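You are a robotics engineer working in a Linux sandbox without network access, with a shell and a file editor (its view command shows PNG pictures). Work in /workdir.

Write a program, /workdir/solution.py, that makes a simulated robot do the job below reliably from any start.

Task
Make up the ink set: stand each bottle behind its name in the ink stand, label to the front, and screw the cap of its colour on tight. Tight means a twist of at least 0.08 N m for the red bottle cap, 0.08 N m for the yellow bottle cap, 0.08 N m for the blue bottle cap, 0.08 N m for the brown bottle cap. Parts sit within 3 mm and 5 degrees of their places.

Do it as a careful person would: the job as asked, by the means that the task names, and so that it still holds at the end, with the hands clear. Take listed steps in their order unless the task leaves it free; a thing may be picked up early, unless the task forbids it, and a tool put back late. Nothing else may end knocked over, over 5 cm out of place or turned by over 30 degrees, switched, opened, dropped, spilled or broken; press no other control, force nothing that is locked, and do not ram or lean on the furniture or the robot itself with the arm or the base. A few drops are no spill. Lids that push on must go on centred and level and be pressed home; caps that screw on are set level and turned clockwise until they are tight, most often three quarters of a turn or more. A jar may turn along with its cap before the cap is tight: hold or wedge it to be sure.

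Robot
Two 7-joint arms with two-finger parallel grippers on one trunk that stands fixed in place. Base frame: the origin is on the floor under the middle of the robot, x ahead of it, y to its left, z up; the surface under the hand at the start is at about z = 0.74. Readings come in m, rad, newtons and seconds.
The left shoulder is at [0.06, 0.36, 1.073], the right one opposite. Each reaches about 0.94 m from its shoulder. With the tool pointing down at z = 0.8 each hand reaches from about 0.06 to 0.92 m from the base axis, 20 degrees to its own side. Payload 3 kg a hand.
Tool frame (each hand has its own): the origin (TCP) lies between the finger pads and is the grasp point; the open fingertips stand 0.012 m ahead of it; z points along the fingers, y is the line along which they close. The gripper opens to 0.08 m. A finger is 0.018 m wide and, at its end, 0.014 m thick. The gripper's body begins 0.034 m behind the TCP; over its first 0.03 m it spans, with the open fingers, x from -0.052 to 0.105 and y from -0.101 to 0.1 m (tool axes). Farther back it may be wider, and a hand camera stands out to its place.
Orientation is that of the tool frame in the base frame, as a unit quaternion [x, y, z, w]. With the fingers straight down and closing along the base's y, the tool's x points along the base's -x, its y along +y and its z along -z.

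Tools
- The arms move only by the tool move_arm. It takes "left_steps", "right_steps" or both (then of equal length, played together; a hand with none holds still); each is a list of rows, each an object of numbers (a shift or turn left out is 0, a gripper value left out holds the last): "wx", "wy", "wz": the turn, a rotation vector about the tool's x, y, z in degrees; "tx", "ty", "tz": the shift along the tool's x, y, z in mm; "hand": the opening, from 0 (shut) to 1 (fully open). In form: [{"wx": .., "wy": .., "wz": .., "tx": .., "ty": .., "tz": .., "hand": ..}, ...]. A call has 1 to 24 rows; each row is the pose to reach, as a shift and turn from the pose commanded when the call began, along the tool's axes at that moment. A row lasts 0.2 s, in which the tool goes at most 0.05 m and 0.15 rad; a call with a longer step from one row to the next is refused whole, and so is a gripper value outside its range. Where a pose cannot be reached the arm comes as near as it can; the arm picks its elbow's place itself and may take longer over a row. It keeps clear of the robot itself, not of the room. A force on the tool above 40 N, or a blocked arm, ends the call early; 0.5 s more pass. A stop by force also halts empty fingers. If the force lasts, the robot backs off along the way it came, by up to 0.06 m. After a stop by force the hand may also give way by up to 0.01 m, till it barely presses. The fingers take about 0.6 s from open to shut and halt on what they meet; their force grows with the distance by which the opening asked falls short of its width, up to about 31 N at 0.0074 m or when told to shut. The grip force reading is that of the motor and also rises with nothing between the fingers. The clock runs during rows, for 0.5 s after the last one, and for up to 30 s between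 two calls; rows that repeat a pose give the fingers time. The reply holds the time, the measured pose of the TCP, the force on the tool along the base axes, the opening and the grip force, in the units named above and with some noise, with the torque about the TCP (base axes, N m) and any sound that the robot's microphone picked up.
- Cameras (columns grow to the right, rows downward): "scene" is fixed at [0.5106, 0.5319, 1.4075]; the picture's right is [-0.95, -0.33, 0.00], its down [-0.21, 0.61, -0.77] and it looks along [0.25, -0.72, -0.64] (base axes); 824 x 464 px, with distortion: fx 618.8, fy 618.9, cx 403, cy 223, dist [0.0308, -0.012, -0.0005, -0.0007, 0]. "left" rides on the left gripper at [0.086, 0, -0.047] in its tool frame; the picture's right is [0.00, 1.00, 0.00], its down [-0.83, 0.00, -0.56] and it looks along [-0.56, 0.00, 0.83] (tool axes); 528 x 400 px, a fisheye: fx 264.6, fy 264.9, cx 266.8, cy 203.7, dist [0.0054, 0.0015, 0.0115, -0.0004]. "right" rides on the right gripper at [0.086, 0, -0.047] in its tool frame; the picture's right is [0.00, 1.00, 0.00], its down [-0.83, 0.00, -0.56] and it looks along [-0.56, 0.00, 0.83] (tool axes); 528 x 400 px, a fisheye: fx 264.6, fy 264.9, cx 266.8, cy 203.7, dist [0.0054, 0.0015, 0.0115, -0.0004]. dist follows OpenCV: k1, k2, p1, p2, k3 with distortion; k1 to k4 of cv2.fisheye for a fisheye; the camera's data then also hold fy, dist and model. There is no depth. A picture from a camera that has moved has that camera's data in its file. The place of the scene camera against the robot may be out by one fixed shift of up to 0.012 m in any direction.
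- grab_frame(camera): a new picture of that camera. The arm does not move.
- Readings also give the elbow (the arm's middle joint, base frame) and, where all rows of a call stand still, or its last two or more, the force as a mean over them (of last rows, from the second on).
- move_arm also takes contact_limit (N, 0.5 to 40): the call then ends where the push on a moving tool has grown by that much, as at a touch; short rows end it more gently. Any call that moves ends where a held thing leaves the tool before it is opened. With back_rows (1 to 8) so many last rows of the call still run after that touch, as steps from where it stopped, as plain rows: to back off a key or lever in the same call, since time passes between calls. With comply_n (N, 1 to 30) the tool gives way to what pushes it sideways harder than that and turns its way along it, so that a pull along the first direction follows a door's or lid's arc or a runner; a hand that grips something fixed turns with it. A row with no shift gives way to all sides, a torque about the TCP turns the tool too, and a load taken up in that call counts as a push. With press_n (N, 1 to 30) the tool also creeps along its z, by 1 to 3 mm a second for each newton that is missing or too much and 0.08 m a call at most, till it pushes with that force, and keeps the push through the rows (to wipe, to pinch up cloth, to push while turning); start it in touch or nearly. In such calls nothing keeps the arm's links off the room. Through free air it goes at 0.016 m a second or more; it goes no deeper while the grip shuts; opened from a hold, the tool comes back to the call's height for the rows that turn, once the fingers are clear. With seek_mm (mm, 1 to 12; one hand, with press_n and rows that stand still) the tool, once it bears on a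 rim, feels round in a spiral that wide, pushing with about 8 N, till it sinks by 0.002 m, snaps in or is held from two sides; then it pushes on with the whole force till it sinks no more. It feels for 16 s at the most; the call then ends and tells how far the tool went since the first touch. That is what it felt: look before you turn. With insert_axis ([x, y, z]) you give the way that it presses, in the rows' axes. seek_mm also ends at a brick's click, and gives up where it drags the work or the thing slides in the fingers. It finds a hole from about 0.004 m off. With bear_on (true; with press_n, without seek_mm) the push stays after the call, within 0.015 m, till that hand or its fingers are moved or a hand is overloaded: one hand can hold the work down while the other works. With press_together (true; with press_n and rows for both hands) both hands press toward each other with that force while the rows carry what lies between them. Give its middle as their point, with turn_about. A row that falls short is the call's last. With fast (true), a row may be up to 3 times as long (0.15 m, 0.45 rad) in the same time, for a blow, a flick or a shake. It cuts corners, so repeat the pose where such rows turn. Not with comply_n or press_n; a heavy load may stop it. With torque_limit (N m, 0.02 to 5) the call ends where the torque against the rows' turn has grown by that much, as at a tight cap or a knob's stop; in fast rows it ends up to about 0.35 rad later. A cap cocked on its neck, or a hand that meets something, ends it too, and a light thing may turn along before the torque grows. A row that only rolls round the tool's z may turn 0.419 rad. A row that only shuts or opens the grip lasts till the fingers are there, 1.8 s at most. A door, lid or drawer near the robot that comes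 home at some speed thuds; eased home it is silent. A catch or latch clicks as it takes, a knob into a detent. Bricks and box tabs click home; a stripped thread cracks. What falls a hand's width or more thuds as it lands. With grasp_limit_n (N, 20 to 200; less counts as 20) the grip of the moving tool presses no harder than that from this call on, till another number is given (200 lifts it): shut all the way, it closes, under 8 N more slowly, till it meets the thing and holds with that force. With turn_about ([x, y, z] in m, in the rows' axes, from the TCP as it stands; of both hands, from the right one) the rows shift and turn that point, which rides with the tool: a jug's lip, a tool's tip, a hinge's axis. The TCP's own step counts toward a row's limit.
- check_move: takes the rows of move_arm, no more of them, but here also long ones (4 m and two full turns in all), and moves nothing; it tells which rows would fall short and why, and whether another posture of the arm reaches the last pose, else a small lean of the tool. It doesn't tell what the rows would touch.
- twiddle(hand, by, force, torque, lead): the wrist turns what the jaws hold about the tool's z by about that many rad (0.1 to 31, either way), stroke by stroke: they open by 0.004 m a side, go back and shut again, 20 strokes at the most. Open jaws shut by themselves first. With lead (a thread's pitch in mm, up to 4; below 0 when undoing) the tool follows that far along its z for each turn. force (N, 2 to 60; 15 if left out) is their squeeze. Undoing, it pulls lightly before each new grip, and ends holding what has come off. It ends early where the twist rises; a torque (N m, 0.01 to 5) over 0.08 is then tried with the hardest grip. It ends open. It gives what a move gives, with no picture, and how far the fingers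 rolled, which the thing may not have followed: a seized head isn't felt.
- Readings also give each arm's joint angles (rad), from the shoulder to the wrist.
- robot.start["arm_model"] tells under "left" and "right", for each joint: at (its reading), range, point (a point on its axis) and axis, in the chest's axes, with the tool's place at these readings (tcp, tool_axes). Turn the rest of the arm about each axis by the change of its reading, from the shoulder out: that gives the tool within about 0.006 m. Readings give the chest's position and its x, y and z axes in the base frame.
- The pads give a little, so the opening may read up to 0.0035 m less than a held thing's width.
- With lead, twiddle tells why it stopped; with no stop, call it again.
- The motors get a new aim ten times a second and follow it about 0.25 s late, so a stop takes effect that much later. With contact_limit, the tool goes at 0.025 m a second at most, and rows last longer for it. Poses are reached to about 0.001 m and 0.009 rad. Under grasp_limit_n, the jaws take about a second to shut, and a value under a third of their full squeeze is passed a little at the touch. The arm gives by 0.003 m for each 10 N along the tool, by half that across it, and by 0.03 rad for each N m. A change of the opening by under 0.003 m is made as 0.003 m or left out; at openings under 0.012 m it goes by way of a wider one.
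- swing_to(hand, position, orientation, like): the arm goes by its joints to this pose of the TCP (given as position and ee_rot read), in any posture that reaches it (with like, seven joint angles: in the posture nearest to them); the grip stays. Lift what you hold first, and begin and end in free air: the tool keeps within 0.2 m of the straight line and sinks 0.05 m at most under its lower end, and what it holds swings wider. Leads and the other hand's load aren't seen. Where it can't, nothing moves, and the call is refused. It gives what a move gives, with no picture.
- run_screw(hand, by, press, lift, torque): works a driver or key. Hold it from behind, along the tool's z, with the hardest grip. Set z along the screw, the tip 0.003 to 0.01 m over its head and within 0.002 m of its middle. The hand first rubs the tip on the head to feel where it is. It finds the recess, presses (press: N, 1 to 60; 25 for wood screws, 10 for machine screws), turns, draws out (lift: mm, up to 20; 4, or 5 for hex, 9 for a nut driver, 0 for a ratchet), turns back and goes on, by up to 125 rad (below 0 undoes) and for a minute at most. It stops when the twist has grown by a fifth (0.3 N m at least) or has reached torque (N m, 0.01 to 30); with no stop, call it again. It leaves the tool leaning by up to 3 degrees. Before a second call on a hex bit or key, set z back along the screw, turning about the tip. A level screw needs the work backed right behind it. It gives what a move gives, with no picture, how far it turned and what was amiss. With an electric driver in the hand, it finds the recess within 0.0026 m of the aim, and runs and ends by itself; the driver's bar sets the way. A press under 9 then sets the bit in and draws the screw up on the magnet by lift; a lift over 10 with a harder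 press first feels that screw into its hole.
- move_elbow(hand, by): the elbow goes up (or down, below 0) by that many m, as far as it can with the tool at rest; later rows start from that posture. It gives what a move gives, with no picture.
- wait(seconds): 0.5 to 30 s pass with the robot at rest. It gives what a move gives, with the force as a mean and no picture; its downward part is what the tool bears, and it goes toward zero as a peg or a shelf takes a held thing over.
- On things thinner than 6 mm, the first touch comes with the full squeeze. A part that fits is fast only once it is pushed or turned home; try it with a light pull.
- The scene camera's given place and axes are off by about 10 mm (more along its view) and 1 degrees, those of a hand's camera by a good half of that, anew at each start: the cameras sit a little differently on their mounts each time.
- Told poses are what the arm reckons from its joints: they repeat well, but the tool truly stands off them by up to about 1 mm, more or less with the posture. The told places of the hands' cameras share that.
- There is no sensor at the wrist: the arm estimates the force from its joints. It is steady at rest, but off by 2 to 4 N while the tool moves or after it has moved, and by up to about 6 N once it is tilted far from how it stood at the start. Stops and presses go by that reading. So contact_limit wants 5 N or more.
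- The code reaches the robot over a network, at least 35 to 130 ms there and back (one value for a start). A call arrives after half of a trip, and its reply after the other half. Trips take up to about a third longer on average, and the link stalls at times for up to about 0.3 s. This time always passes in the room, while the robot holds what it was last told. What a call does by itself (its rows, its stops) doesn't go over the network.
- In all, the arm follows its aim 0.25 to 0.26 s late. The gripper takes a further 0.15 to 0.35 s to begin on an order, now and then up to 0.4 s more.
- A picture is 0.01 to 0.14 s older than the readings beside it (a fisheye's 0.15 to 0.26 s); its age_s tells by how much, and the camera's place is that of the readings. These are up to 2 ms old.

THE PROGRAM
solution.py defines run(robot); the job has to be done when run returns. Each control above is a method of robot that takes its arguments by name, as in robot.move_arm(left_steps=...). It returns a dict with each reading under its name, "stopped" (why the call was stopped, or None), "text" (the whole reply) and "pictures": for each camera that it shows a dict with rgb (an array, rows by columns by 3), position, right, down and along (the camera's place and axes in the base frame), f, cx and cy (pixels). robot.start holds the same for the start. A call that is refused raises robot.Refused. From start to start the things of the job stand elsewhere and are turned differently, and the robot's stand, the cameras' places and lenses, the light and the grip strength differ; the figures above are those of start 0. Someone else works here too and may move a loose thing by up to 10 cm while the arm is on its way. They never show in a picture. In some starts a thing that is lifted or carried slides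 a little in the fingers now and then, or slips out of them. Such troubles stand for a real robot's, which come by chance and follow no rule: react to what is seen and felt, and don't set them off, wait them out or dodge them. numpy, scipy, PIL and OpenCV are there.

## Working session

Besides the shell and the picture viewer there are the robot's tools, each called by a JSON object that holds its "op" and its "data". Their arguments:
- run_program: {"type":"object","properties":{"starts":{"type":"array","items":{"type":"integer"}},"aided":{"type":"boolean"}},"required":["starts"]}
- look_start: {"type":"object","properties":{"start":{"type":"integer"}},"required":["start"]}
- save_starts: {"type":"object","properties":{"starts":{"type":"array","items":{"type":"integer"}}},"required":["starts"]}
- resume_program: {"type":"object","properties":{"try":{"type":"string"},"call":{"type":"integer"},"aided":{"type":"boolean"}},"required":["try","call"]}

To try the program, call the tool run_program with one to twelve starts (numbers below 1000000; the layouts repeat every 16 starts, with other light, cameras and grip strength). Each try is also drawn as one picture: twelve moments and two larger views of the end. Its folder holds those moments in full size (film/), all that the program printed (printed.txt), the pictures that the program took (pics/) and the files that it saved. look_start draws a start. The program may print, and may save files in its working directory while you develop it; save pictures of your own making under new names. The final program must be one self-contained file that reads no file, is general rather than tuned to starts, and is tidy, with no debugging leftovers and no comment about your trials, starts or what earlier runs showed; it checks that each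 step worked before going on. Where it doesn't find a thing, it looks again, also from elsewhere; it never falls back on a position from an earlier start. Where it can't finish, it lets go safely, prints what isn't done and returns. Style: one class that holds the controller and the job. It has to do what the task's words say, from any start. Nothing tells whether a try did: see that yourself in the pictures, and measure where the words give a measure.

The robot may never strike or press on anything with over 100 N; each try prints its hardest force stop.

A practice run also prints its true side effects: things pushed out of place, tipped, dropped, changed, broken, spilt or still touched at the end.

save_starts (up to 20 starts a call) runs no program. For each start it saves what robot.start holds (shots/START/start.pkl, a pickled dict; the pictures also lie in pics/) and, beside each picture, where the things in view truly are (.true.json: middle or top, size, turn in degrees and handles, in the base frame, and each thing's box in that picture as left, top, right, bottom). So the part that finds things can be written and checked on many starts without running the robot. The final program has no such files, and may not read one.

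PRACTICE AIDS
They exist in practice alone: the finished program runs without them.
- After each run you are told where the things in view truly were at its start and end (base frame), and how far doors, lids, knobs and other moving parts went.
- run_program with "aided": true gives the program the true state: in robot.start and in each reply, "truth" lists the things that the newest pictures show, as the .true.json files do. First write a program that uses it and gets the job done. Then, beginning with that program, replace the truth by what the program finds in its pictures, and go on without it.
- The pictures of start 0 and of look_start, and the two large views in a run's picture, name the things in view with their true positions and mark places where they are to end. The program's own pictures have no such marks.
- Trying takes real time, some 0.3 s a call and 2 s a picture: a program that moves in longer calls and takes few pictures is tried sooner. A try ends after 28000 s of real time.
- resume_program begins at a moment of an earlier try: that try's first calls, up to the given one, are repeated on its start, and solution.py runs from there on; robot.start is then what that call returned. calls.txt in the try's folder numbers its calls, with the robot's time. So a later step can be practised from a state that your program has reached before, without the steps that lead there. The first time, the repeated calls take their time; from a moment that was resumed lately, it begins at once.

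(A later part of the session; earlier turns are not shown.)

```bash
cd /workdir && wc -l src/* && cat src/a_head.py
```

```text
  288 src/a_head.py
  420 src/b_see.py
  267 src/c_move.py
  428 src/d_job.py
    4 src/e_run.py
 1407 total
"""Make up the ink set: stand four bottles in their pockets and screw their caps on.

Lengths are in metres and angles in degrees. A hand pose is the array
[x, y, z, azimuth, lean, roll]: the fingers point down, are leant outward by `lean`
toward `azimuth`, and `roll` (0 or 180) puts the camera behind or ahead of them.
A box is an array of four rows: its middle and its three half axes.
"""
from itertools import permutations, product
from types import SimpleNamespace

import cv2
import numpy as np
from scipy.spatial.transform import Rotation

ARMS = {"left": 1, "right": -1}
SHOULDERS = {arm: np.array([0.06, 0.36 * side, 1.073]) for arm, side in ARMS.items()}
COLOURS = ("red", "yellow", "blue", "brown")

BENCH = 0.740
STAND_TOP = BENCH + 0.028
POCKET_FLOOR = BENCH + 0.008
POCKET_WIDTH = 0.037
POCKET_PITCH = 0.052
BOTTLE_HEIGHT = 0.070
SHOULDER_HEIGHT = 0.056
NECK_RADIUS = 0.011
CAP_RADIUS = 0.014
CAP_HEIGHT = 0.016
CAP_BEVEL = 0.0006
CAP_RESTING = POCKET_FLOOR + 0.063
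CAP_HOME = POCKET_FLOOR + 0.057
THREAD_PITCH = 0.003

# A spread tells how freely a fit may shift a thing (ahead, across, up) and turn it (about these).
ON_BENCH = (0.001, 0.003, 0.0005, 0, 0, 4)
AT_HOME = (0.0007, 0.0007, 0.0015, 0, 0, 2)
# Per kind of thing: the height of the fingertips over its foot when it is gripped, the opening
# for coming and going, the opening that is read while it is held, its spread in the fingers,
# and the least tilt in them that a picture tells for sure.
GRIPS = {
    "bottle": SimpleNamespace(tips=0.0565, opening=0.042, width=0.019,
                              spread=(0.002, 0.0007, 0.002, 0, 0, 4), tilt=3),
    "cap": SimpleNamespace(tips=0.002, opening=0.046, width=0.027,
                           spread=(0.0008, 0.0007, 0.0012, 0, 0, 0), tilt=7),
}
# Radius, foot and top of what is round on them: a bottle's white stopper, a cap as a whole.
CYLINDERS = {"bottle": (0.00735, SHOULDER_HEIGHT, BOTTLE_HEIGHT),
             "cap": (0.01385, 0.0004, CAP_HEIGHT)}
# A load counts as seated when it comes to rest no farther than this above its place.
SEATED = 0.0035
STROKE_OPENING = 0.037
CLEARANCE = 0.0025
LEANS = (0, 8, 15, 21, 27, 33, 39, 44)
TOUCH = 7
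# The twist in N m that a cap has to bear to count as tight, with a margin over the 0.08 asked.
TIGHT = 0.11
TRIES = 8
# How far a load may sink in the fingers; it is carried that much clear of what lies below.
SAG = 0.014
# Offsets ahead of the hand and across it for one try after another at a pocket or neck.
NUDGES = 0.0013 * np.array([(0, 0, 0), (0, 0, 0), (1, 0, 0), (-1, 0, 0), (0, 1, 0), (0, -1, 0),
                            (2, 0, 0), (-2, 0, 0)])
# Small turns and shifts that ease a bottle past the rim of its pocket.
EASING = np.array([(x, y, -0.002, turn, 0, 0) for x, y, turn in (
    (0, 0, 2.5), (0, 0, -2.5), (0.001, 0, 0), (0, 0.001, 0), (-0.001, 0, 0), (0, -0.001, 0),
    (0, 0, 0))])

# A tone is a colour against the grey of the bench, in logarithms:
# its brightness, red less green, and green less blue.
TONES = {
    "bottle": {"red": (-0.8, 0.65, 0.13), "yellow": (-0.5, 0.18, 0.88),
               "blue": (-0.8, -0.13, -0.23), "brown": (-1.0, 0.16, 0.21)},
    "cap": {"red": (-0.45, 0.95, 0.08), "yellow": (0.0, 0.2, 1.25),
            "blue": (-0.37, -0.24, -0.41), "brown": (-0.58, 0.27, 0.19)},
}


def unit(vectors):
    return vectors / (np.linalg.norm(vectors, axis=-1, keepdims=True) + 1e-12)


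def wrap(angle):
    return (angle + 180) % 360 - 180


def bearing(vectors):
    return np.degrees(np.arctan2(vectors[..., 1], vectors[..., 0]))


def raised(pose, height):
    return pose + np.array([0, 0, height, 0, 0, 0])


def orientation(poses):
    angles = poses[..., 3:] * (1, -1, 1) + (0, 180, 0)
    return Rotation.from_euler("ZYZ", angles, degrees=True).as_matrix()


def between(poses, step, turn):
    """Poses along the straight lines through the given ones, the first left out."""
    path = []
    for start, end in zip(poses, poses[1:]):
        change = end - start
        count = int(max(np.linalg.norm(change[:3]) / step, abs(change[3:]).sum() / turn)) + 1
        path.extend(np.linspace(start, end, count + 1)[1:])


def turn_z(angle):
    cos, sin = np.cos(np.radians(angle)), np.sin(np.radians(angle))
    return np.array([[cos, -sin, 0], [sin, cos, 0], [0, 0, 1]])


def lattice(xs, ys, zs):
    """All points with these coordinates; a single value makes no axis of the result."""
    return np.stack(np.meshgrid(xs, ys, zs, indexing="ij"), -1).squeeze()


def box(low, high):
    low, high = np.array(low), np.array(high)
    return np.vstack([(low + high) / 2, np.diag(high - low) / 2])


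def drum(radius, low, high):
    """Four boxes that together make an eight-sided prism round an upright cylinder."""
    side = radius * np.tan(np.pi / 8)
    slab = box((-radius, -side, low), (radius, side, high))
    return np.array([slab @ turn_z(angle) for angle in (0, 45, 90, 135)])


def moved(boxes, place, axes):
    """The boxes carried to a place and turned; several places give several sets."""
    turned = np.asarray(boxes) @ np.swapaxes(axes, -1, -2)[..., None, :, :]
    return turned + place[..., None, None, :] * [[1], [0], [0], [0]]


def separation(sets, others):
    """For each set of boxes, a lower bound of its distance from the other boxes."""
    mine, theirs = np.broadcast_arrays(sets[:, :, None], others)
    apart = theirs[..., 0, :] - mine[..., 0, :]
    halves = np.concatenate([mine[..., 1:, :], theirs[..., 1:, :]], -2)

    def gap(ways, apart, halves):
        extent = abs(ways @ np.swapaxes(halves, -1, -2)).sum(-1)
        return (abs(ways @ apart[..., None])[..., 0] - extent).max(-1)

    gaps = gap(unit(halves), apart, halves)
    near = gaps < 0.02
    crossed = np.cross(halves[near][:, :3, None], halves[near][:, None, 3:]).reshape(-1, 9, 3)
    gaps[near] = np.maximum(gaps[near], gap(unit(crossed), apart[near], halves[near]))
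    return gaps.min((1, 2))


def rectangle(middle, half_a, half_b, inset, step=0.003):
    """Points on a rectangle's sides, each with its tangent and its outward direction."""
    half_a, half_b, sides = np.array(half_a), np.array(half_b), []
    for out, along in ((half_a, half_b), (-half_a, half_b), (half_b, half_a), (-half_b, half_a)):
        length = np.linalg.norm(along)
        for share in np.linspace(-1, 1, 4 + int(length / step)) * (1 - inset / length):
            sides.append([middle + out + share * along, unit(along), unit(out)])
    return np.array(sides)


def line(start, end, outward):
    """Points on the middle part of a line, each with its tangent and the outward direction."""
    points = np.linspace(start, end, 9)[2:-2]
    return np.stack(np.broadcast_arrays(points, unit(points[1] - points[0]), outward), 1)


def arc(radius, height, angles):
    """Points on a level circle, each with its tangent and its outward direction."""
    out = np.stack([np.cos(angles), np.sin(angles), 0 * angles], -1)
    return np.stack([radius * out + (0, 0, height), np.cross((0, 0, 1), out), out], 1)


def silhouette(kind, eye):
    """The outline of a stopper or a cap as it shows from the eye, with a cap's near top edge."""
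    radius, low, high = CYLINDERS[kind]
    toward = np.arctan2(eye[1], eye[0])
    flank = np.arccos(min(radius / (np.hypot(*eye[:2]) + 1e-9), 1))
    sides = arc(radius, 0, toward + np.repeat([flank, -flank], 4))
    sides[:, 0, 2] = np.tile(np.linspace(low + 0.003, high - 0.003, 4), 2)
    sides[:, 1] = (0, 0, 1)
    near = toward + flank * np.linspace(-0.9, 0.9, 14)
    far = toward + np.pi + (np.pi - flank) * np.linspace(-0.9, 0.9, 14)
    rim = far if eye[2] > high else near
    if kind == "cap":
        top = arc(radius - CAP_BEVEL, high, np.append(rim, near))
    else:
        top = arc(radius, high, rim)
    if eye[2] <= high:
        top[:, 2] = (0, 0, 1)
    return np.vstack([sides, arc(radius, low, near), top])


def placed(edges, place, axes):
    result = edges @ axes.T
    result[:, 0] += place
    return result


STAND_EDGES = np.vstack(
    [rectangle((0, 0, 0), (0.0298, 0, 0), (0, 0.111, 0), 0.0015)]
    + [rectangle((0, slot * POCKET_PITCH, 0), (POCKET_WIDTH / 2, 0, 0),
                 (0, POCKET_WIDTH / 2, 0), 0.003) * [[1], [1], [-1]]
       for slot in (1.5, 0.5, -0.5, -1.5)])
LABEL_EDGES = rectangle((-0.018, 0, 0.0373), (0, 0.01412, 0), (0, 0, 0.00785), 0.0015, 0.0015)
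# The outline of the dark pad on a shut finger, in the tool's frame.
PAD_EDGES = np.vstack([
    line((-0.0074, 0.00764, -0.00634), (0.0102, 0.00874, -0.00492), (0, -0.5, 1)),
    line((0.0102, 0.00874, -0.00492), (0.00715, 0.00985, 0.01074), (0, -1, 0)),
    line((0.00715, 0.00985, 0.01074), (0.0061, 0.001, 0.01136), (0, 0, -1)),
    line((-0.0074, 0.00764, -0.00634), (-0.0109, 0.0009, -0.0046), (1, 0, 1))])


class InkSetJob:
    """The controller of both arms and the job itself."""

    def __init__(self, robot):
        self.robot = robot
        self.state = robot.start
        self.aim = {arm: self.tool(arm) for arm in ARMS}
        self.pose = {arm: np.array([*place, bearing(-axes[:, 0]), 0, 0])
                     for arm, (place, axes) in self.aim.items()}
        self.mount = {arm: np.zeros(6) for arm in ARMS}
        self.grey = {}
        self.stand = None
        self.leaflet = None
        self.slots = {}
        self.things = {
            (kind, colour): SimpleNamespace(kind=kind, colour=colour, stage="loose", foot=None,
                                            heading=None, seen_from=np.inf, tries=0)
            for kind, colour in product(GRIPS, COLOURS)}
        self.held = None

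    # ---------------------------------------------------------------- the scene as boxes

    def on_stand(self, points):
        """From the stand's frame (x to its back, y to its left, z from the floor) to the base."""
        return np.asarray(points) @ turn_z(self.stand[3]).T + (*self.stand[:2], 0)

    def off_stand(self, points):
        return (points - np.array([*self.stand[:2], 0])) @ turn_z(self.stand[3])

    def pocket(self, colour, height):
        return self.on_stand((0, self.slots[colour] * POCKET_PITCH, height))

    @staticmethod
    def hand_boxes(opening):
        """Fingers, body and, last of all, the camera, in the tool's frame."""
        half = opening / 2
        finger = np.array([box((-0.009, half, -0.012), (0.009, half + 0.0145, 0.012)),
                           box((-0.009, half + 0.008, -0.017), (0.009, half + 0.02, -0.01)),
                           box((-0.0105, half + 0.009, -0.036), (0.0105, half + 0.026, -0.016))])
        return np.array([*finger, *finger * (1, -1, 1),
                         box((-0.053, -0.102, -0.13), (0.033, 0.102, -0.034)),
                         box((0.033, -0.025, -0.09), (0.107, 0.025, -0.034))])

    @staticmethod
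    def thing_boxes(thing, spare=0.0):
        """A bottle or cap in its own frame, whose origin is the middle of its foot."""
        if thing.kind == "cap":
            return drum(CAP_RADIUS + spare, 0, CAP_HEIGHT + spare)
        half = spare + (0.0255 if thing.heading is None else 0.018)
        return np.array([box((-half, -half, 0), (half, half, SHOULDER_HEIGHT + spare)),
                         *drum(NECK_RADIUS + spare, SHOULDER_HEIGHT, BOTTLE_HEIGHT + spare)])

    def obstacles(self, without=(), spare=0.003):
        """The bench, what is fixed on it, and the bottles and caps whose places are known."""
        fixed = [box((-0.3, -1, 0.6), (0.5, 1, BENCH - 0.002)),
                 box((-0.03, -0.111, BENCH), (0.03, 0.111, STAND_TOP)),
                 box((-0.046, 0.096, BENCH), (0.046, 0.142, POCKET_FLOOR)),
                 box((-0.046, -0.142, BENCH), (0.046, -0.096, POCKET_FLOOR)),
                 box((-0.005, 0.33, BENCH), (0.06, 0.8, BENCH + 0.085))]
        boxes = [moved(fixed, self.on_stand((0, 0, 0)), turn_z(self.stand[3]))]
        if self.leaflet is not None:
            boxes.append(self.leaflet)
        for thing in self.things.values():
            if thing.foot is None or thing.stage == "held" or any(thing is t for t in without):
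                continue
            if thing.stage == "loose":
                boxes.append(moved(self.thing_boxes(thing, spare), thing.foot,
                                   turn_z(thing.heading or 0)))
            else:
                height = CAP_HOME if thing.stage == "tight" else thing.foot[2]
                boxes.append(moved(self.thing_boxes(thing), self.pocket(thing.colour, height),
                                   turn_z(self.stand[3])))
        return np.vstack(boxes)
```

```bash
cd /workdir && cat src/b_see.py
```

```text
    # ---------------------------------------------------------------- pictures

    def look(self, arm):
        picture = self.robot.grab_frame(camera=arm)["pictures"][arm]
        axes = np.array([picture["right"], picture["down"], picture["along"]]).T
        view = SimpleNamespace(
            arm=arm, rgb=picture["rgb"].astype(np.float32), place=np.array(picture["position"]),
            axes=Rotation.from_matrix(axes).as_matrix(), dist=picture["dist"],
            focal=np.array([picture["f"], picture["fy"]]),
            centre=np.array([picture["cx"], picture["cy"]]),
            hand=moved(self.hand_boxes(self.opening(arm))[:-1], *self.tool(arm)))
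        if self.stand is not None:
            self.balance(view)
        return view

    def balance(self, view):
        """Give the view its tones: brightness and two colour differences against the bench."""
        spots = self.on_stand(lattice(np.arange(-0.21, 0.03, 0.01), np.arange(-0.28, 0.25, 0.01),
                                      BENCH)).reshape(-1, 3)
        spots = spots[self.visible(view, spots, self.obstacles())]
        if len(spots) > 30:
            self.grey[view.arm] = np.median(self.sample(view.rgb, self.project(view, spots)), 0)
        smooth = cv2.GaussianBlur(view.rgb, (0, 0), 0.7)
        logs = np.log(smooth / self.grey.get(view.arm, 110) + 0.05)
        view.tones = np.dstack([logs.mean(-1), -np.diff(logs)]).astype(np.float32)

    def camera(self, view):
        """The camera's place and axes, corrected for the way it sits on its mount."""
        mount = self.mount[view.arm]
        return (view.place + view.axes @ mount[:3],
                view.axes @ Rotation.from_rotvec(mount[3:]).as_matrix())

    def project(self, view, points):
        eye, axes = self.camera(view)
        local = (points - eye) @ axes
        across = np.hypot(local[..., 0], local[..., 1]) + 1e-12
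        angle = np.arctan2(across, local[..., 2])
        radius = angle * np.polyval([*view.dist[::-1], 1], np.minimum(angle, 1.3) ** 2)
        return local[..., :2] * (radius / across)[..., None] * view.focal + view.centre

    @staticmethod
    def sample(image, pixels):
        flat = pixels.astype(np.float32).reshape(-1, 2)
        padded = np.pad(flat, ((0, 1024 - len(flat) % 1024), (0, 0))).reshape(-1, 1024, 2)
        values = cv2.remap(image, padded, None, cv2.INTER_LINEAR, borderMode=cv2.BORDER_REPLICATE)
        return values.reshape(-1, 3)[:len(flat)].reshape(*pixels.shape[:-1], 3)

    def tones(self, view, points):
        return self.sample(view.tones, self.project(view, points))

    def visible(self, view, points, screens=()):
        """Which points are in the picture and hidden by neither the hand nor the screens."""
        pixels = self.project(view, points)
        height, width = view.rgb.shape[:2]
        seen = ((pixels > 4) & (pixels < (width - 5, height - 5))).all(-1)
        seen &= np.linalg.norm((pixels - view.centre) / view.focal, axis=-1) < 1.04
        eye = self.camera(view)[0]
        rays = (points[seen] - eye).T
        free = np.ones(rays.shape[1], bool)
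        for middle, *halves in (*view.hand, *screens):
            scale = halves / np.square(halves).sum(-1, keepdims=True)
            start, run = (scale @ (eye - middle))[:, None], scale @ rays + 1e-12
            enter = (-np.sign(run) - start) / run
            leave = ((np.sign(run) - start) / run).min(0)
            free &= (enter.max(0) > np.minimum(leave, 0.995)) | (leave < 0)
        seen[seen] = free
        return seen

    def find_edges(self, view, edges, reach, channel):
        """Search across each model edge for the picture's; gives its pixel, normal and contrast.

        With a channel (weights of red, green and blue) the inside has to be the brighter side.
        Without one any change counts, above all one of hue, and the more so in the shade.
        """
        points, tangents, outward = np.swapaxes(edges, 0, 1)
        pixels = self.project(view, points)
        along = unit(self.project(view, points + 1e-4 * tangents) - pixels)
        normal = along[:, ::-1] * (1, -1)
        outside = self.project(view, points + 1e-4 * outward) - pixels
        normal *= np.sign((outside * normal).sum(-1, keepdims=True))
        steps = np.arange(-reach - 1.5, reach + 1.51, 0.5)
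        lines = pixels[:, None] + steps[:, None] * normal[:, None]
        profile = sum(self.sample(view.rgb, lines + side * along[:, None]) for side in (-1, 0, 1))
        fall = (profile[:, :-4] + profile[:, 1:-3] - profile[:, 3:-1] - profile[:, 4:]) / 9
        if channel is None:
            shade = np.maximum(300 / (profile.mean((1, 2)) + 30), 1)
            fall = np.hypot(fall.mean(-1), 2.5 * fall.std(-1)) * shade[:, None]
        else:
            fall = fall @ channel
        steps, before, here, after = steps[3:-3], fall[:, :-2], fall[:, 1:-1], fall[:, 2:]
        contrast = np.maximum(here, 0) * (here >= before) * (here > after)
        best = np.argmax(contrast * np.exp(-0.5 * (steps / reach) ** 2), 1)
        at = np.arange(len(edges)), best
        bend = np.minimum(before[at] - 2 * here[at] + after[at], -1e-6)
        offset = steps[best] + np.clip(0.25 * (before[at] - after[at]) / bend, -0.5, 0.5)
        return pixels + offset[:, None] * normal, normal, contrast[at]

    def fit(self, views, model, guess, spread, reaches, channel=None, screens=()):
        """Adjust a model's values, each within about its spread, till its edges meet the pictures'.

        Gives the values and, for each edge point in sight, whether it found its match.
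        """
        spread = np.array(spread)
        change = np.zeros(len(spread) + 1)
        for reach in reaches:
            values = guess + change[:-1] * spread
            found = []
            for view in views:
                edges = model(values, view)
                seen = self.visible(view, edges[:, 0], screens)
                found.append((view, seen, *self.find_edges(view, edges[seen], reach, channel)))

            def misses(values):
                return np.concatenate([
                    ((self.project(view, model(values, view)[seen, 0]) - pixels) * normal).sum(-1)
                    for view, seen, pixels, normal, _ in found])

            trust = np.clip((np.concatenate([entry[-1] for entry in found]) - 2) / 6, 0, 1)
            miss = misses(values)
            # The last unknown is the amount by which blur moves all edges outward.
            slopes = np.stack([(misses(values + nudge) - miss) * 100
                               for nudge in np.diag(spread / 100)] + [0.3 + 0 * miss], 1)
            miss = miss - slopes[:, :-1] @ change[:-1]
            for _ in range(5):
                weights = trust / (1 + ((miss + slopes @ change) / (0.22 * reach)) ** 2) ** 2
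                normal_matrix = slopes.T @ (slopes * weights[:, None]) + np.eye(len(change))
                change = -np.linalg.solve(normal_matrix, slopes.T @ (weights * miss))
        matched = (abs(miss + slopes @ change) < 0.5 * reaches[-1]) & (trust > 0.25)
        return guess + change[:-1] * spread, matched

    # ---------------------------------------------------------------- the stand and the leaflet

    def search_stand(self, view):
        """The best match of the stand's top, with its four pockets, in a picture."""
        x, y, _ = lattice(np.arange(-20, 21) * 0.002, np.arange(-60, 61) * 0.002, 0).T
        holes = ((abs(x) < POCKET_WIDTH / 2)
                 & (abs(abs(abs(y) - POCKET_PITCH) - POCKET_PITCH / 2) < POCKET_WIDTH / 2))
        top = ((abs(x) < 0.03) & (abs(y) < 0.111) & ~holes).T
        template = cv2.GaussianBlur(top.astype(np.float32), (0, 0), 1)
        area = lattice(np.arange(-0.32, 0.32, 0.002), np.arange(-0.5, 0.5, 0.002), STAND_TOP)
        matches = []
        for yaw in range(-24, 25, 4):
            points = area @ turn_z(yaw).T + (0.75, 0, 0)
            rgb = self.sample(view.rgb, self.project(view, points))
            wood = np.minimum(rgb[..., 0], rgb[..., 0] - rgb[..., 2] + 90)
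            scores = cv2.matchTemplate(wood, template, cv2.TM_CCOEFF_NORMED)
            row, column = np.unravel_index(scores.argmax(), scores.shape)
            matches.append((scores[row, column], np.append(points[row + 20, column + 60], yaw)))
        return max(matches, key=lambda match: match[0])

    def fit_mount(self, views, pads):
        """Fit how a camera sits on its mount to the stand and to the pads in its pictures.

        The pads ride with the camera. The stand may seem shifted from one view to the next,
        as the arm's own error differs with its posture. Tells whether the fit is sound.
        """
        stands = [SimpleNamespace(**vars(view), shift=10 + 3 * index)
                  for index, view in enumerate(views)]
        fingers = [SimpleNamespace(**{**vars(view), "hand": (), "shift": None, "edges": edges})
                   for view, edges in zip(views, pads)]

        def model(values, view):
            self.mount[view.arm] = values[4:10]
            if view.shift is None:
                return view.edges
            return placed(STAND_EDGES, values[:3] + values[view.shift:][:3], turn_z(values[3]))

        spread = np.array([0.008, 0.008, 0.0001, 2] + [0.005] * 3 + [0.012] * 3
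                          + [0.0007, 0.0007, 0.0003] * len(views))
        values = np.append(self.stand, np.zeros(len(spread) - 4))
        channel = (0.6, 0.3, 0.1)
        rigid = np.append(spread[:10], spread[10:] / 100)
        fits = [self.fit(stands, model, values + np.pad(shift, (0, len(values) - 2)), rigid,
                         (20, 16, 12, 8, 6), channel)
                for shift in ((0, 0), (0.01, 0), (-0.01, 0), (0, 0.01), (0, -0.01))]
        values, _ = max(fits, key=lambda fit: fit[1].sum())
        values, matched = self.fit(stands + fingers * 3, model, values, spread,
                                   (12, 10, 8, 6, 5, 4, 3, 3), channel)
        self.mount[views[0].arm] = values[4:10]
        sound = (matched.sum() > 600 and matched.mean() > 0.7
                 and matched[-sum(map(len, pads)):].mean() > 0.5)
        if sound:
            self.stand = np.array([*values[:2], STAND_TOP, values[3]])
        return sound

    def refit_stand(self, view):
        """Measure the stand anew from where the hand is, which cancels the arm's own error.

        Gives how much higher than its true height the stand seems from here.
        """
        stand, matched = self.fit(
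            [view], lambda values, _: placed(STAND_EDGES, values[:3], turn_z(values[3])),
            self.stand, (0.0012, 0.0012, 0.001, 0.5), (6, 4, 3, 2, 2), (0.7, 0.3, 0),
            self.screens())
        if matched.sum() < 30 or matched.mean() < 0.6:
            return 0
        self.stand = np.array([*stand[:2], STAND_TOP, stand[3]])
        return stand[2] - STAND_TOP

    def screens(self, without=()):
        """What may hide something else, the load of the hand included."""
        boxes = self.obstacles(without, spare=0.001)
        if self.held and not any(self.held.thing is thing for thing in without):
            load = moved(self.thing_boxes(self.held.thing, 0.002), *self.load_frame())
            boxes = np.vstack([boxes, load])
        return boxes

    def read_tags(self, views):
        """Tell from the coloured name tags which pocket is meant for which ink."""
        slots = (1.5, 0.5, -0.5, -1.5)
        tones = []
        for slot in slots:
            tag = self.on_stand(lattice(-0.024, slot * POCKET_PITCH + np.linspace(-0.01, 0.01, 7),
                                        STAND_TOP))
            tones.append(np.median(np.vstack([self.tones(view, tag[self.visible(view, tag)])
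                                              for view in views]), 0))
        order = min(permutations(COLOURS), key=lambda order: sum(
            self.mismatch(tone, "cap", colour) for tone, colour in zip(tones, order)))
        self.slots = dict(zip(order, slots))

    def locate_leaflet(self, views):
        """Find the foot of the white leaflet that leans back behind the stand."""
        area = lattice(np.arange(0, 0.2, 0.003), np.arange(-0.45, 0.45, 0.003), BENCH)
        template = np.zeros((12, 160), np.float32)
        template[:, 10:-10] = -1
        template[6:] = -0.5
        template[6:, 10:-10] = 1
        matches = []
        for yaw in range(-20, 21, 2):
            points = self.on_stand(area @ turn_z(yaw).T)
            white = np.zeros(area.shape[:2], np.float32)
            for view in views:
                tones = self.tones(view, points)
                plain = np.hypot(tones[..., 1], tones[..., 2]) < 0.2
                white += (np.clip(tones[..., 0] - 0.2, -0.2, 0.2) * plain
                          * self.visible(view, points))
            scores = cv2.matchTemplate(white, template, cv2.TM_CCORR)
            row, column = np.unravel_index(scores.argmax(), scores.shape)
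            matches.append((scores[row, column], points[row + 5, column + 80], yaw))
        _, foot, yaw = max(matches, key=lambda match: match[0])
        slant = Rotation.from_euler("ZY", (self.stand[3] + yaw, 25), degrees=True).as_matrix()
        self.leaflet = moved([box((-0.004, -0.23, 0), (0.03, 0.23, 0.31))], foot, slant)

    # ---------------------------------------------------------------- bottles and caps

    @staticmethod
    def mismatch(tones, kind, colour):
        """How far tones are from that of an ink or a cap, in units of its usual variation."""
        usual = np.array(TONES[kind][colour])
        variation = (0.25, 0.06, 0.07) + abs(usual) * (0, 0.15, 0.15)
        return np.linalg.norm((tones - usual) / variation, axis=-1)

    def colour_at(self, view, kind, foot, screens):
        """The colour of the ink or the cap that would stand here, or None if it is none."""
        across = np.linspace(-0.009, 0.009, 6)
        heights = (0.008, 0.042) if kind == "bottle" else (0.002, 0.014)
        inside = foot + lattice(across, across, np.linspace(*heights, 6))
        tones = self.tones(view, inside[self.visible(view, inside, screens)])
        if len(tones) < 120:
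            return None
        if kind == "bottle":
            # Glass mirrors the room, so only the deepest tones are the ink's own.
            depth = np.argsort(tones[:, 0] - 0.6 * np.hypot(tones[:, 1], tones[:, 2]))
            tones = tones[depth[:len(tones) // 3]]
        misses = [self.mismatch(tones.mean(0), kind, colour) for colour in COLOURS]
        return COLOURS[np.argmin(misses)] if min(misses) < 3 else None

    def fit_thing(self, view, kind, foot, axes, spread, search, screens, label=False, azimuth=0):
        """Fit a cap, or a bottle's stopper or label, by shifting and turning it about its grip.

        The spread is that of three shifts and three turns in axes turned by the azimuth, and
        `search` is how far off the thing may be.
        """
        eye, frame = self.camera(view)[0], turn_z(azimuth)
        pivot = GRIPS[kind].tips + 0.008
        scale = view.focal[0] / np.linalg.norm(foot + (0, 0, pivot) - eye)
        reaches = np.maximum(np.geomspace(search, 0.001, 5) * scale, (3, 3, 2, 2, 2))

        def posed(values):
            turned = Rotation.from_rotvec(frame @ values[3:], degrees=True).as_matrix() @ axes
            return foot + frame @ values[:3] + pivot * (axes - turned)[:, 2], turned

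        def model(values, _):
            place, turned = posed(values)
            edges = LABEL_EDGES if label else silhouette(kind, (eye - place) @ turned)
            return placed(edges, place, turned)

        values, matched = self.fit([view], model, np.zeros(6), np.add(spread, 1e-7), reaches,
                                   (0.3, 0.35, 0.35) if kind == "bottle" else None, screens)
        place, turned = posed(values)
        return SimpleNamespace(foot=place, axes=turned, count=matched.sum(),
                               share=matched.sum() / max(len(matched), 1),
                               heading=bearing(turned[:, 0]) if kind == "bottle" else None)

    def measure(self, view, thing, foot, axes, spread):
        """Measure a thing that the hand is at, starting from a guess; None if it isn't there.

        The hand shades a bottle's stopper, so a bottle is measured by its label. With the label
        turned away, only the colour of its ink is checked.
        """
        screens = self.screens(without=[thing, self.things["bottle", thing.colour]])
        bottle = thing.kind == "bottle"
        if bottle and unit((foot - self.camera(view)[0])[:2]) @ axes[:2, 0] < 0.6:
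            guess = SimpleNamespace(foot=foot, axes=axes, heading=thing.heading, count=0, share=1)
            return guess if self.colour_at(view, "bottle", foot, screens) == thing.colour else None
        fit = self.fit_thing(view, thing.kind, foot, axes, spread, 0.003, screens, bottle,
                             self.pose[view.arm][3])
        return fit if fit.count >= 12 and fit.share >= 0.5 else None

    def measure_best(self, view, thing, feet, axes, spread):
        """The best of the measurements that start from these guesses, or None."""
        fits = [self.measure(view, thing, foot, axes, spread) for foot in feet]
        return max(filter(None, fits), key=lambda fit: fit.count, default=None)

    def measure_near(self, view, thing, foot, axes, spread, rises=0):
        """Measure a thing from a guess and, unless that fits well, from others around it."""
        fit = self.measure(view, thing, foot, axes, spread)
        if fit and fit.share > 0.65:
            return fit
        shifts = lattice((0, -0.003, 0.003), 0, rises).reshape(-1, 3)
        feet = foot + shifts @ turn_z(self.pose[view.arm][3]).T
        return self.measure_best(view, thing, feet, axes, spread)

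    def label_heading(self, view, foot, screens):
        """The heading of a bottle whose label shows (0: the label faces -x), or None."""
        across = np.linspace(-0.012, 0.012, 9)
        paper = lattice(-0.018, across, np.linspace(0.031, 0.043, 5))
        ink = lattice(-0.016, across, np.linspace(0.012, 0.026, 5))
        headings = bearing(foot - self.camera(view)[0]) + np.arange(-60, 61, 3)
        points = np.array([[paper, ink] @ turn_z(heading).T for heading in headings]) + foot
        tones = self.tones(view, points)
        light = np.clip(tones[..., 0] - np.hypot(tones[..., 1], tones[..., 2]) / 2, -0.6, 0.1)
        scores = -np.diff(light.mean((2, 3)))[:, 0]
        scores *= self.visible(view, points, screens).mean((1, 2, 3)) > 0.85
        if scores.max() < 0.3:
            return None
        fit = self.fit_thing(view, "bottle", foot, turn_z(headings[scores.argmax()]),
                             (0.0005, 0.0005, 0, 0, 0, 8), 0.002, screens, label=True)
        return fit.heading if fit.count > 24 and fit.share > 0.65 else None

    def in_sight(self, view, kind, feet, screens):
        """Whether things at these places would show near enough and steeply enough to judge."""
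        top = feet + (0, 0, CYLINDERS[kind][2])
        rays = self.camera(view)[0] - top
        distance = np.linalg.norm(rays, axis=-1)
        rim = top[..., None, :] + lattice((-0.008, 0.008), (-0.008, 0.008), 0).reshape(-1, 3)
        return ((distance < 0.4) & (rays[..., 2] > 0.4 * distance)
                & self.visible(view, rim, screens).all(-1))

    def candidates(self, view, thing, screens):
        """The places on the free bench where a thing may be, the likeliest first."""
        radius, low, high = CYLINDERS[thing.kind]
        feet = self.on_stand(lattice(np.arange(-0.27, 0.15, 0.002), np.arange(-0.42, 0.44, 0.002),
                                     BENCH))
        tones = np.array([self.tones(view, feet + (0, 0, height)) for height in (low, high)])
        if thing.kind == "bottle":
            values = np.clip((tones[..., 0] - [[[0.0]], [[0.2]]]) / 0.25, 0, 1)
            values *= np.hypot(tones[..., 1], tones[..., 2]) < 0.2
        else:
            usual = np.array(TONES["cap"][thing.colour])[1:]
            along = tones[..., 1:] @ unit(usual)
            aside = abs(tones[..., 1:] @ (unit(usual)[::-1] * (1, -1)))
            values = np.clip(1.5 * (along - aside) / np.linalg.norm(usual), 0, 1)
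        radii = np.hypot(*np.mgrid[-12:13, -12:13]) * 0.002
        disc, ring = radii <= radius, abs(radii - radius - 0.004) <= 0.003
        scores = cv2.filter2D(values.min(0), -1, disc / disc.sum() - ring / ring.sum())
        peaks = (scores > 0.2) & (scores == cv2.dilate(scores, np.ones((9, 9))))
        feet = feet[peaks][np.argsort(-scores[peaks])]
        free = (abs(self.off_stand(feet)[:, :2]) > (0.04, 0.148)).any(-1)
        for other in self.things.values():
            if other.foot is not None and other.stage != "held":
                free &= np.linalg.norm(feet - other.foot, axis=1) > 0.024
        return feet[free & self.in_sight(view, thing.kind, feet, screens)][:12]

    def recognise(self, view, thing, foot, screens, share):
        """The exact place of a thing if it stands at about this one, else None."""
        if self.colour_at(view, thing.kind, foot, screens) != thing.colour:
            return None
        fit = self.fit_thing(view, thing.kind, foot, np.eye(3), (0.003, 0.003, 0, 0, 0, 0),
                             0.004, screens)
        return fit.foot if fit.count >= 14 and fit.share >= share else None

    def note(self, view):
        """Bring the places of the loose things up to date with a picture."""
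        eye = self.camera(view)[0]
        loose = [thing for thing in self.things.values() if thing.stage == "loose"]
        for thing in loose:
            if thing.foot is None:
                continue
            screens = self.screens(without=[thing])
            distance = np.linalg.norm(thing.foot - eye)
            if not self.in_sight(view, thing.kind, thing.foot, screens):
                continue
            foot = self.recognise(view, thing, thing.foot, screens, 0.45)
            body = thing.foot + lattice((-0.014, 0.014), (-0.014, 0.014), 0.008)
            if foot is not None:
                self.record(view, thing, foot, screens)
            elif distance < 0.28 and self.visible(view, body, screens).all():
                thing.foot = thing.heading = None
        for thing in loose:
            if thing.foot is not None:
                continue
            screens = self.screens()
            for candidate in self.candidates(view, thing, screens):
                foot = self.recognise(view, thing, candidate, screens, 0.6)
                if foot is not None:
                    thing.seen_from = np.inf
                    self.record(view, thing, foot, screens)
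                    break

    def record(self, view, thing, foot, screens):
        """Take over a sighting unless an earlier one was much nearer."""
        distance = np.linalg.norm(foot - self.camera(view)[0])
        near = distance < max(thing.seen_from, 0.2)
        if near:
            thing.foot, thing.seen_from = foot, distance
        if thing.kind == "bottle" and distance < 0.33 and (near or thing.heading is None):
            heading = self.label_heading(view, foot, screens)
            thing.heading = thing.heading if heading is None else heading
```

```bash
cd /workdir && cat src/c_move.py
```

```text
    # ---------------------------------------------------------------- moving

    def tool(self, arm):
        """The measured place and axes of a hand."""
        return (np.array(self.state[f"{arm}_position"]),
                Rotation.from_quat(self.state[f"{arm}_ee_rot"]).as_matrix())

    def opening(self, arm):
        return self.state[f"{arm}_opening"]

    def load_frame(self):
        """The foot and axes of the held thing in the base frame."""
        place, axes = self.tool(self.held.arm)
        return place + axes @ self.held.foot, axes @ self.held.axes

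    def move(self, arm, *goals, step=0.035, rest=2, **limits):
        """Move straight through the goals; tells whether the last was reached without a stop."""
        path = between([self.pose[arm], *goals], step, 8)
        path = np.vstack([path, *[path[-1]] * rest])
        for part in np.array_split(path, (len(path) + 19) // 20):
            place, axes = self.aim[arm]
            shifts = (part[:, :3] - place) @ axes * 1000
            turns = Rotation.from_matrix(axes.T @ orientation(part)).as_rotvec(degrees=True)
            rows = [dict(zip(("tx", "ty", "tz", "wx", "wy", "wz"), row))
                    for row in np.hstack([shifts, turns]).tolist()]
            self.state = self.robot.move_arm(**{f"{arm}_steps": rows}, **limits)
            if not self.follow(arm, part):
                return False
        if rest:
            self.trim(arm)
        return True

    def follow(self, arm, path):
        """Work out where on its path a call has left the hand; tells whether it ran in full."""
        stopped = self.state["stopped"]
        poses = between([self.pose[arm], *path], 0.0002, 0.2) if stopped else path[-1:]
        place, axes = self.tool(arm)
        turned = Rotation.from_matrix(axes.T @ orientation(poses)).magnitude()
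        errors = np.linalg.norm(poses[:, :3] - place, axis=1) + 0.05 * turned
        pose = poses[errors.argmin()]
        if stopped or errors.min() > 0.005:
            self.pose[arm], self.aim[arm] = np.append(place, pose[3:]), (place, axes)
            return False
        self.pose[arm], self.aim[arm] = pose, (pose[:3], orientation(pose))
        return True

    def shortfall(self, arm, axes_wanted):
        """The turn from the wanted axes to those of the hand, as a rotation vector."""
        return Rotation.from_matrix(self.tool(arm)[1] @ axes_wanted.T).as_rotvec(degrees=True)

    def trim(self, arm):
        """Have the next move make up for most of what a hand at rest in free air is off its aim."""
        place, axes = self.aim[arm]
        turn = Rotation.from_rotvec(0.6 * self.shortfall(arm, axes), degrees=True).as_matrix()
        self.aim[arm] = (place + 0.6 * (self.tool(arm)[0] - place), turn @ axes)

    def settle(self, arm, pose):
        """Go to a nearby pose in free air as exactly as the arm can."""
        for _ in range(3):
            self.move(arm, pose, step=0.01)
            if (np.linalg.norm((self.tool(arm)[0] - pose[:3])[:2]) < 0.0005
                    and np.linalg.norm(self.shortfall(arm, orientation(pose))) < 0.5):
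                break

    def grip(self, arm, opening, force=200):
        self.state = self.robot.move_arm(**{f"{arm}_steps": [{"hand": opening / 0.08}]},
                                         grasp_limit_n=force)

    def holds(self, arm, thing):
        return abs(self.opening(arm) - GRIPS[thing.kind].width) < 0.003

    @staticmethod
    def reachable(arm, poses, spare):
        """Which poses the arm can take up within its length and the range of its wrist."""
        axes = orientation(poses)
        fingers, ahead = axes[:, :, 2], -axes[:, :, 0]
        reach = poses[:, :3] - SHOULDERS[arm]
        outward = unit(reach - fingers * (reach * fingers).sum(1, keepdims=True))
        wrist = reach - 0.207 * fingers - 0.088 * outward
        span = np.linalg.norm(wrist, axis=1)
        forearm = np.arccos(np.clip((span ** 2 + 0.0476) / (0.7856 * span), -1, 1))
        bend = np.degrees(np.arctan2((wrist * outward).sum(1), (wrist * fingers).sum(1)) - forearm)
        twist = np.degrees(np.arctan2((np.cross(ahead, outward) * fingers).sum(1),
                                      (ahead * outward).sum(1)))
        rough = poses[:, 3] - poses[:, 5] - bearing(reach)
        twist = ARMS[arm] * (rough + wrap(twist - rough))
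        return ((span < 0.7175 - 0.0045 * spare) & (bend > -18 + 3 * spare)
                & (abs(twist + 45) < 159 - 6 * spare))

    def possible(self, arm, poses, boxes, obstacles, spare=0, clearance=CLEARANCE):
        """Which poses are in reach and keep boxes that ride with the hand clear of obstacles."""
        fine = self.reachable(arm, poses, spare)
        if fine.any():
            chosen = poses[fine]
            sets = moved(boxes, chosen[:, :3], orientation(chosen))
            fine[fine] = separation(sets, obstacles) > clearance
        return fine

    def route(self, arm, goal):
        """The lowest clear way to a pose (up, across and down), or None."""
        boxes, obstacles = self.hand_boxes(self.opening(arm)), self.obstacles(spare=0.005)
        if self.held:
            feet = self.held.foot - np.outer((0, SAG - CLEARANCE), self.held.axes[:, 2])
            load = moved(self.thing_boxes(self.held.thing), feet, self.held.axes)
            boxes = np.vstack([boxes, *load])
        start = self.pose[arm]
        lowest = max(start[2], goal[2])
        if not self.held or any(thing.foot is None for thing in self.things.values()
                                if thing.kind == "bottle" and thing.stage == "loose"):
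            lowest = 0.865 + 0.03 * bool(self.held)
        detours = lattice(*[np.linspace(-0.12, 0.12, 7)] * 2, 0).reshape(-1, 3)
        detours = np.pad(detours[np.argsort(np.linalg.norm(detours, axis=1))], ((0, 0), (0, 3)))
        for height in lowest + np.array([0, 0.02, 0.045, 0.07, 0.12]):
            up, over = (raised(end, max(height - end[2], 0)) for end in (start, goal))
            if not self.possible(arm, np.array([up, over]), boxes, obstacles).all():
                continue
            middles = (up + over) / 2 + detours
            for middle in middles[self.possible(arm, middles, boxes, obstacles)]:
                path = between([up, middle, over], 0.012, 5)
                if self.possible(arm, path, boxes, obstacles).all():
                    return up, middle, over, goal
        return None

    def travel(self, arm, goal):
        """Bring a hand to a pose by a clear way, the other one parked; tells whether it did."""
        if not all(self.park(other) for other in ARMS if other != arm):
            return False
        way = self.route(arm, goal)
        return way is not None and self.move(arm, *way, step=0.02 if self.held else 0.035)

    def park(self, arm):
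        """Take a hand up and aside; tells whether it is there."""
        rest = np.array([0.5, 0.48 * ARMS[arm], 1.05, 0, 0, 0])
        for _ in range(3):
            if np.linalg.norm(self.pose[arm] - rest) < 0.02:
                return True
            way = self.route(arm, rest) if self.stand is not None else None
            self.move(arm, *way or (raised(self.pose[arm], 0.08), rest))
        return False

    # ---------------------------------------------------------------- planning

    @staticmethod
    def grip_poses(kind, foot, angles):
        """Poses with these angles in which the fingers hold a thing that stands on `foot`."""
        lean = np.radians(angles[:, 1])
        poses = np.hstack([np.tile(foot, (len(angles), 1)), angles])
        poses[:, 2] += GRIPS[kind].tips + 0.012 * np.cos(lean) + 0.009 * np.sin(lean)
        return poses

    def around_home(self, thing):
        """The obstacles for a hand at a thing in its place, where its own bottle is none."""
        return self.obstacles(without=[thing, self.things["bottle", thing.colour]], spare=0)

    def grips_at(self, arm, thing, foot, heading, at_home, clearance=CLEARANCE):
        """All the poses in which an arm can grip a thing, were it to stand here."""
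        opening = STROKE_OPENING if at_home else GRIPS[thing.kind].opening
        obstacles = self.around_home(thing) if at_home else self.obstacles(without=[thing])
        rolls = (0,) if thing.kind == "bottle" else (0, 180 * ARMS[arm])
        angles = lattice(heading + np.arange(-400, 401, 10), LEANS, rolls).reshape(-1, 3)
        off = abs(angles[:, 0] - bearing(foot - SHOULDERS[arm]))
        poses = self.grip_poses(thing.kind, foot, angles[off < np.where(angles[:, 1], 65, 200)])
        fine = self.possible(arm, poses, self.hand_boxes(opening), obstacles, 1, clearance)
        return poses[fine & self.reachable(arm, raised(poses, 0.06), 0.5)]

    def station(self, thing, foot, heading, fixed=False):
        """A place where a thing is picked up or put down, with each arm's grips there."""
        return SimpleNamespace(foot=foot, heading=heading, fixed=fixed, grips={
            arm: self.grips_at(arm, thing, foot, heading, fixed) for arm in ARMS})

    def best_transfer(self, thing, source, target):
        """The most upright way for one hand to take a thing between two stations, or None."""
        least_lean = max(np.vstack(list(end.grips.values()))[:, 4].min(initial=90)
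                         for end in (source, target))
        plans = []
        for arm in ARMS:
            picks, puts = np.broadcast_arrays(source.grips[arm][:, None], target.grips[arm])
            fine = (picks[..., 4:] == puts[..., 4:]).all(-1) & (picks[..., 4] < least_lean + 18)
            costs = picks[..., 4] + abs(picks[..., 5]) / 8
            for poses in (picks, puts):
                costs += abs(poses[..., 3] - bearing(poses[..., :3] - SHOULDERS[arm])) / 15
                costs += 40 * np.maximum(-ARMS[arm] * poses[..., 1], 0)
            if thing.kind == "bottle":
                # The label has to face the camera for the bottle to be measured in the hand.
                aside = wrap(picks[..., 3] - source.heading)
                fine &= abs(wrap(puts[..., 3] - target.heading - aside)) < 1
                fine &= (abs(aside) < 35) | (not target.fixed)
                costs += np.minimum(abs(aside), 90) / 6 + 10 * (abs(aside) > 35)
            if fine.any():
                best = costs[fine].argmin()
                plans.append(SimpleNamespace(
                    thing=thing, arm=arm, cost=costs[fine][best], source=source, target=target,
                    pick=picks[fine][best], put=puts[fine][best]))
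        return min(plans, key=lambda plan: plan.cost, default=None)

    def free_spots(self, thing):
        """Places in front of the stand where there is room to put a thing down."""
        spots = self.on_stand(lattice(np.arange(-0.18, -0.06, 0.02), np.arange(-0.22, 0.23, 0.02),
                                      BENCH)).reshape(-1, 3)
        room = moved([box((-0.045, -0.045, 0.003), (0.045, 0.045, 0.03))], spots, np.eye(3))
        return spots[separation(room, self.obstacles(without=[thing])) > 0]

    def home(self, thing):
        height = POCKET_FLOOR if thing.kind == "bottle" else CAP_RESTING
        return self.station(thing, self.pocket(thing.colour, height), self.stand[3], fixed=True)

    def plan_by_spot(self, thing, source, target):
        """Plan to put a thing down where a new grip, or the other hand, can take it on."""
        spots = self.free_spots(thing)
        lengths = sum(np.linalg.norm(spots - end.foot, axis=1) for end in (source, target))
        plans = []
        for spot in spots[np.argsort(lengths)]:
            stop = self.station(thing, spot, target.heading)
            first = self.best_transfer(thing, source, stop)
            second = self.best_transfer(thing, stop, target)
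            if first and second:
                first.cost += second.cost
                plans.append(first)
            if len(plans) == 10:
                break
        return min(plans, key=lambda plan: plan.cost, default=None)

    def plan_aside(self, thing, source):
        """Plan to put a thing down far from the middle of the stand, out of the way."""
        spots = self.free_spots(thing)
        for spot in spots[np.argsort(-abs(self.off_stand(spots)[:, 1]))]:
            plan = self.best_transfer(thing, source, self.station(thing, spot, self.stand[3]))
            if plan:
                return plan
        return None

    def plan(self, things):
        """The next transfer for one of the things: home if it can be, else by way of the bench."""
        things = sorted(things, key=lambda thing: (thing.tries, abs(self.off_stand(thing.foot)[1])))
        options = [(thing, self.station(thing, thing.foot, thing.heading or 0), self.home(thing))
                   for thing in things]
        for planner in (self.best_transfer, self.plan_by_spot):
            for thing, source, target in options:
                if all(any(map(len, end.grips.values())) for end in (source, target)):
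                    plan = planner(thing, source, target)
                    if plan:
                        return plan
        return self.plan_aside(*options[0][:2]) if len(options) > 1 else None

    def plan_strokes(self, cap):
        """The arm, and the first and last pose, of a wide and upright stroke that turns a cap.

        The fingers pass closer to the neighbouring caps only where that widens a short stroke.
        """
        foot = self.pocket(cap.colour, CAP_HOME + 0.0025)
        strokes = []
        for arm, (clearance, penalty) in product(ARMS, ((CLEARANCE, 0), (0.001, 60))):
            poses = self.grips_at(arm, cap, foot, 0, True, clearance)
            known = {tuple(pose[3:]) for pose in poses}
            for start in poses:
                sweep = 0
                while sweep < 120 and (start[3] - sweep - 10, *start[4:]) in known:
                    sweep += 10
                off = abs(start[3] - sweep / 2 - bearing(foot - SHOULDERS[arm]))
                if sweep:
                    cost = 1500 / sweep + start[4] + abs(start[5]) / 8 + off / 10 + penalty
                    end = start - (0, 0, THREAD_PITCH * sweep / 360, sweep, 0, 0)
                    strokes.append((cost, arm, start, end))
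        if not strokes:
            raise RuntimeError(f"no room to turn the {cap.colour} cap")
        return min(strokes, key=lambda stroke: stroke[0])[1:]
```

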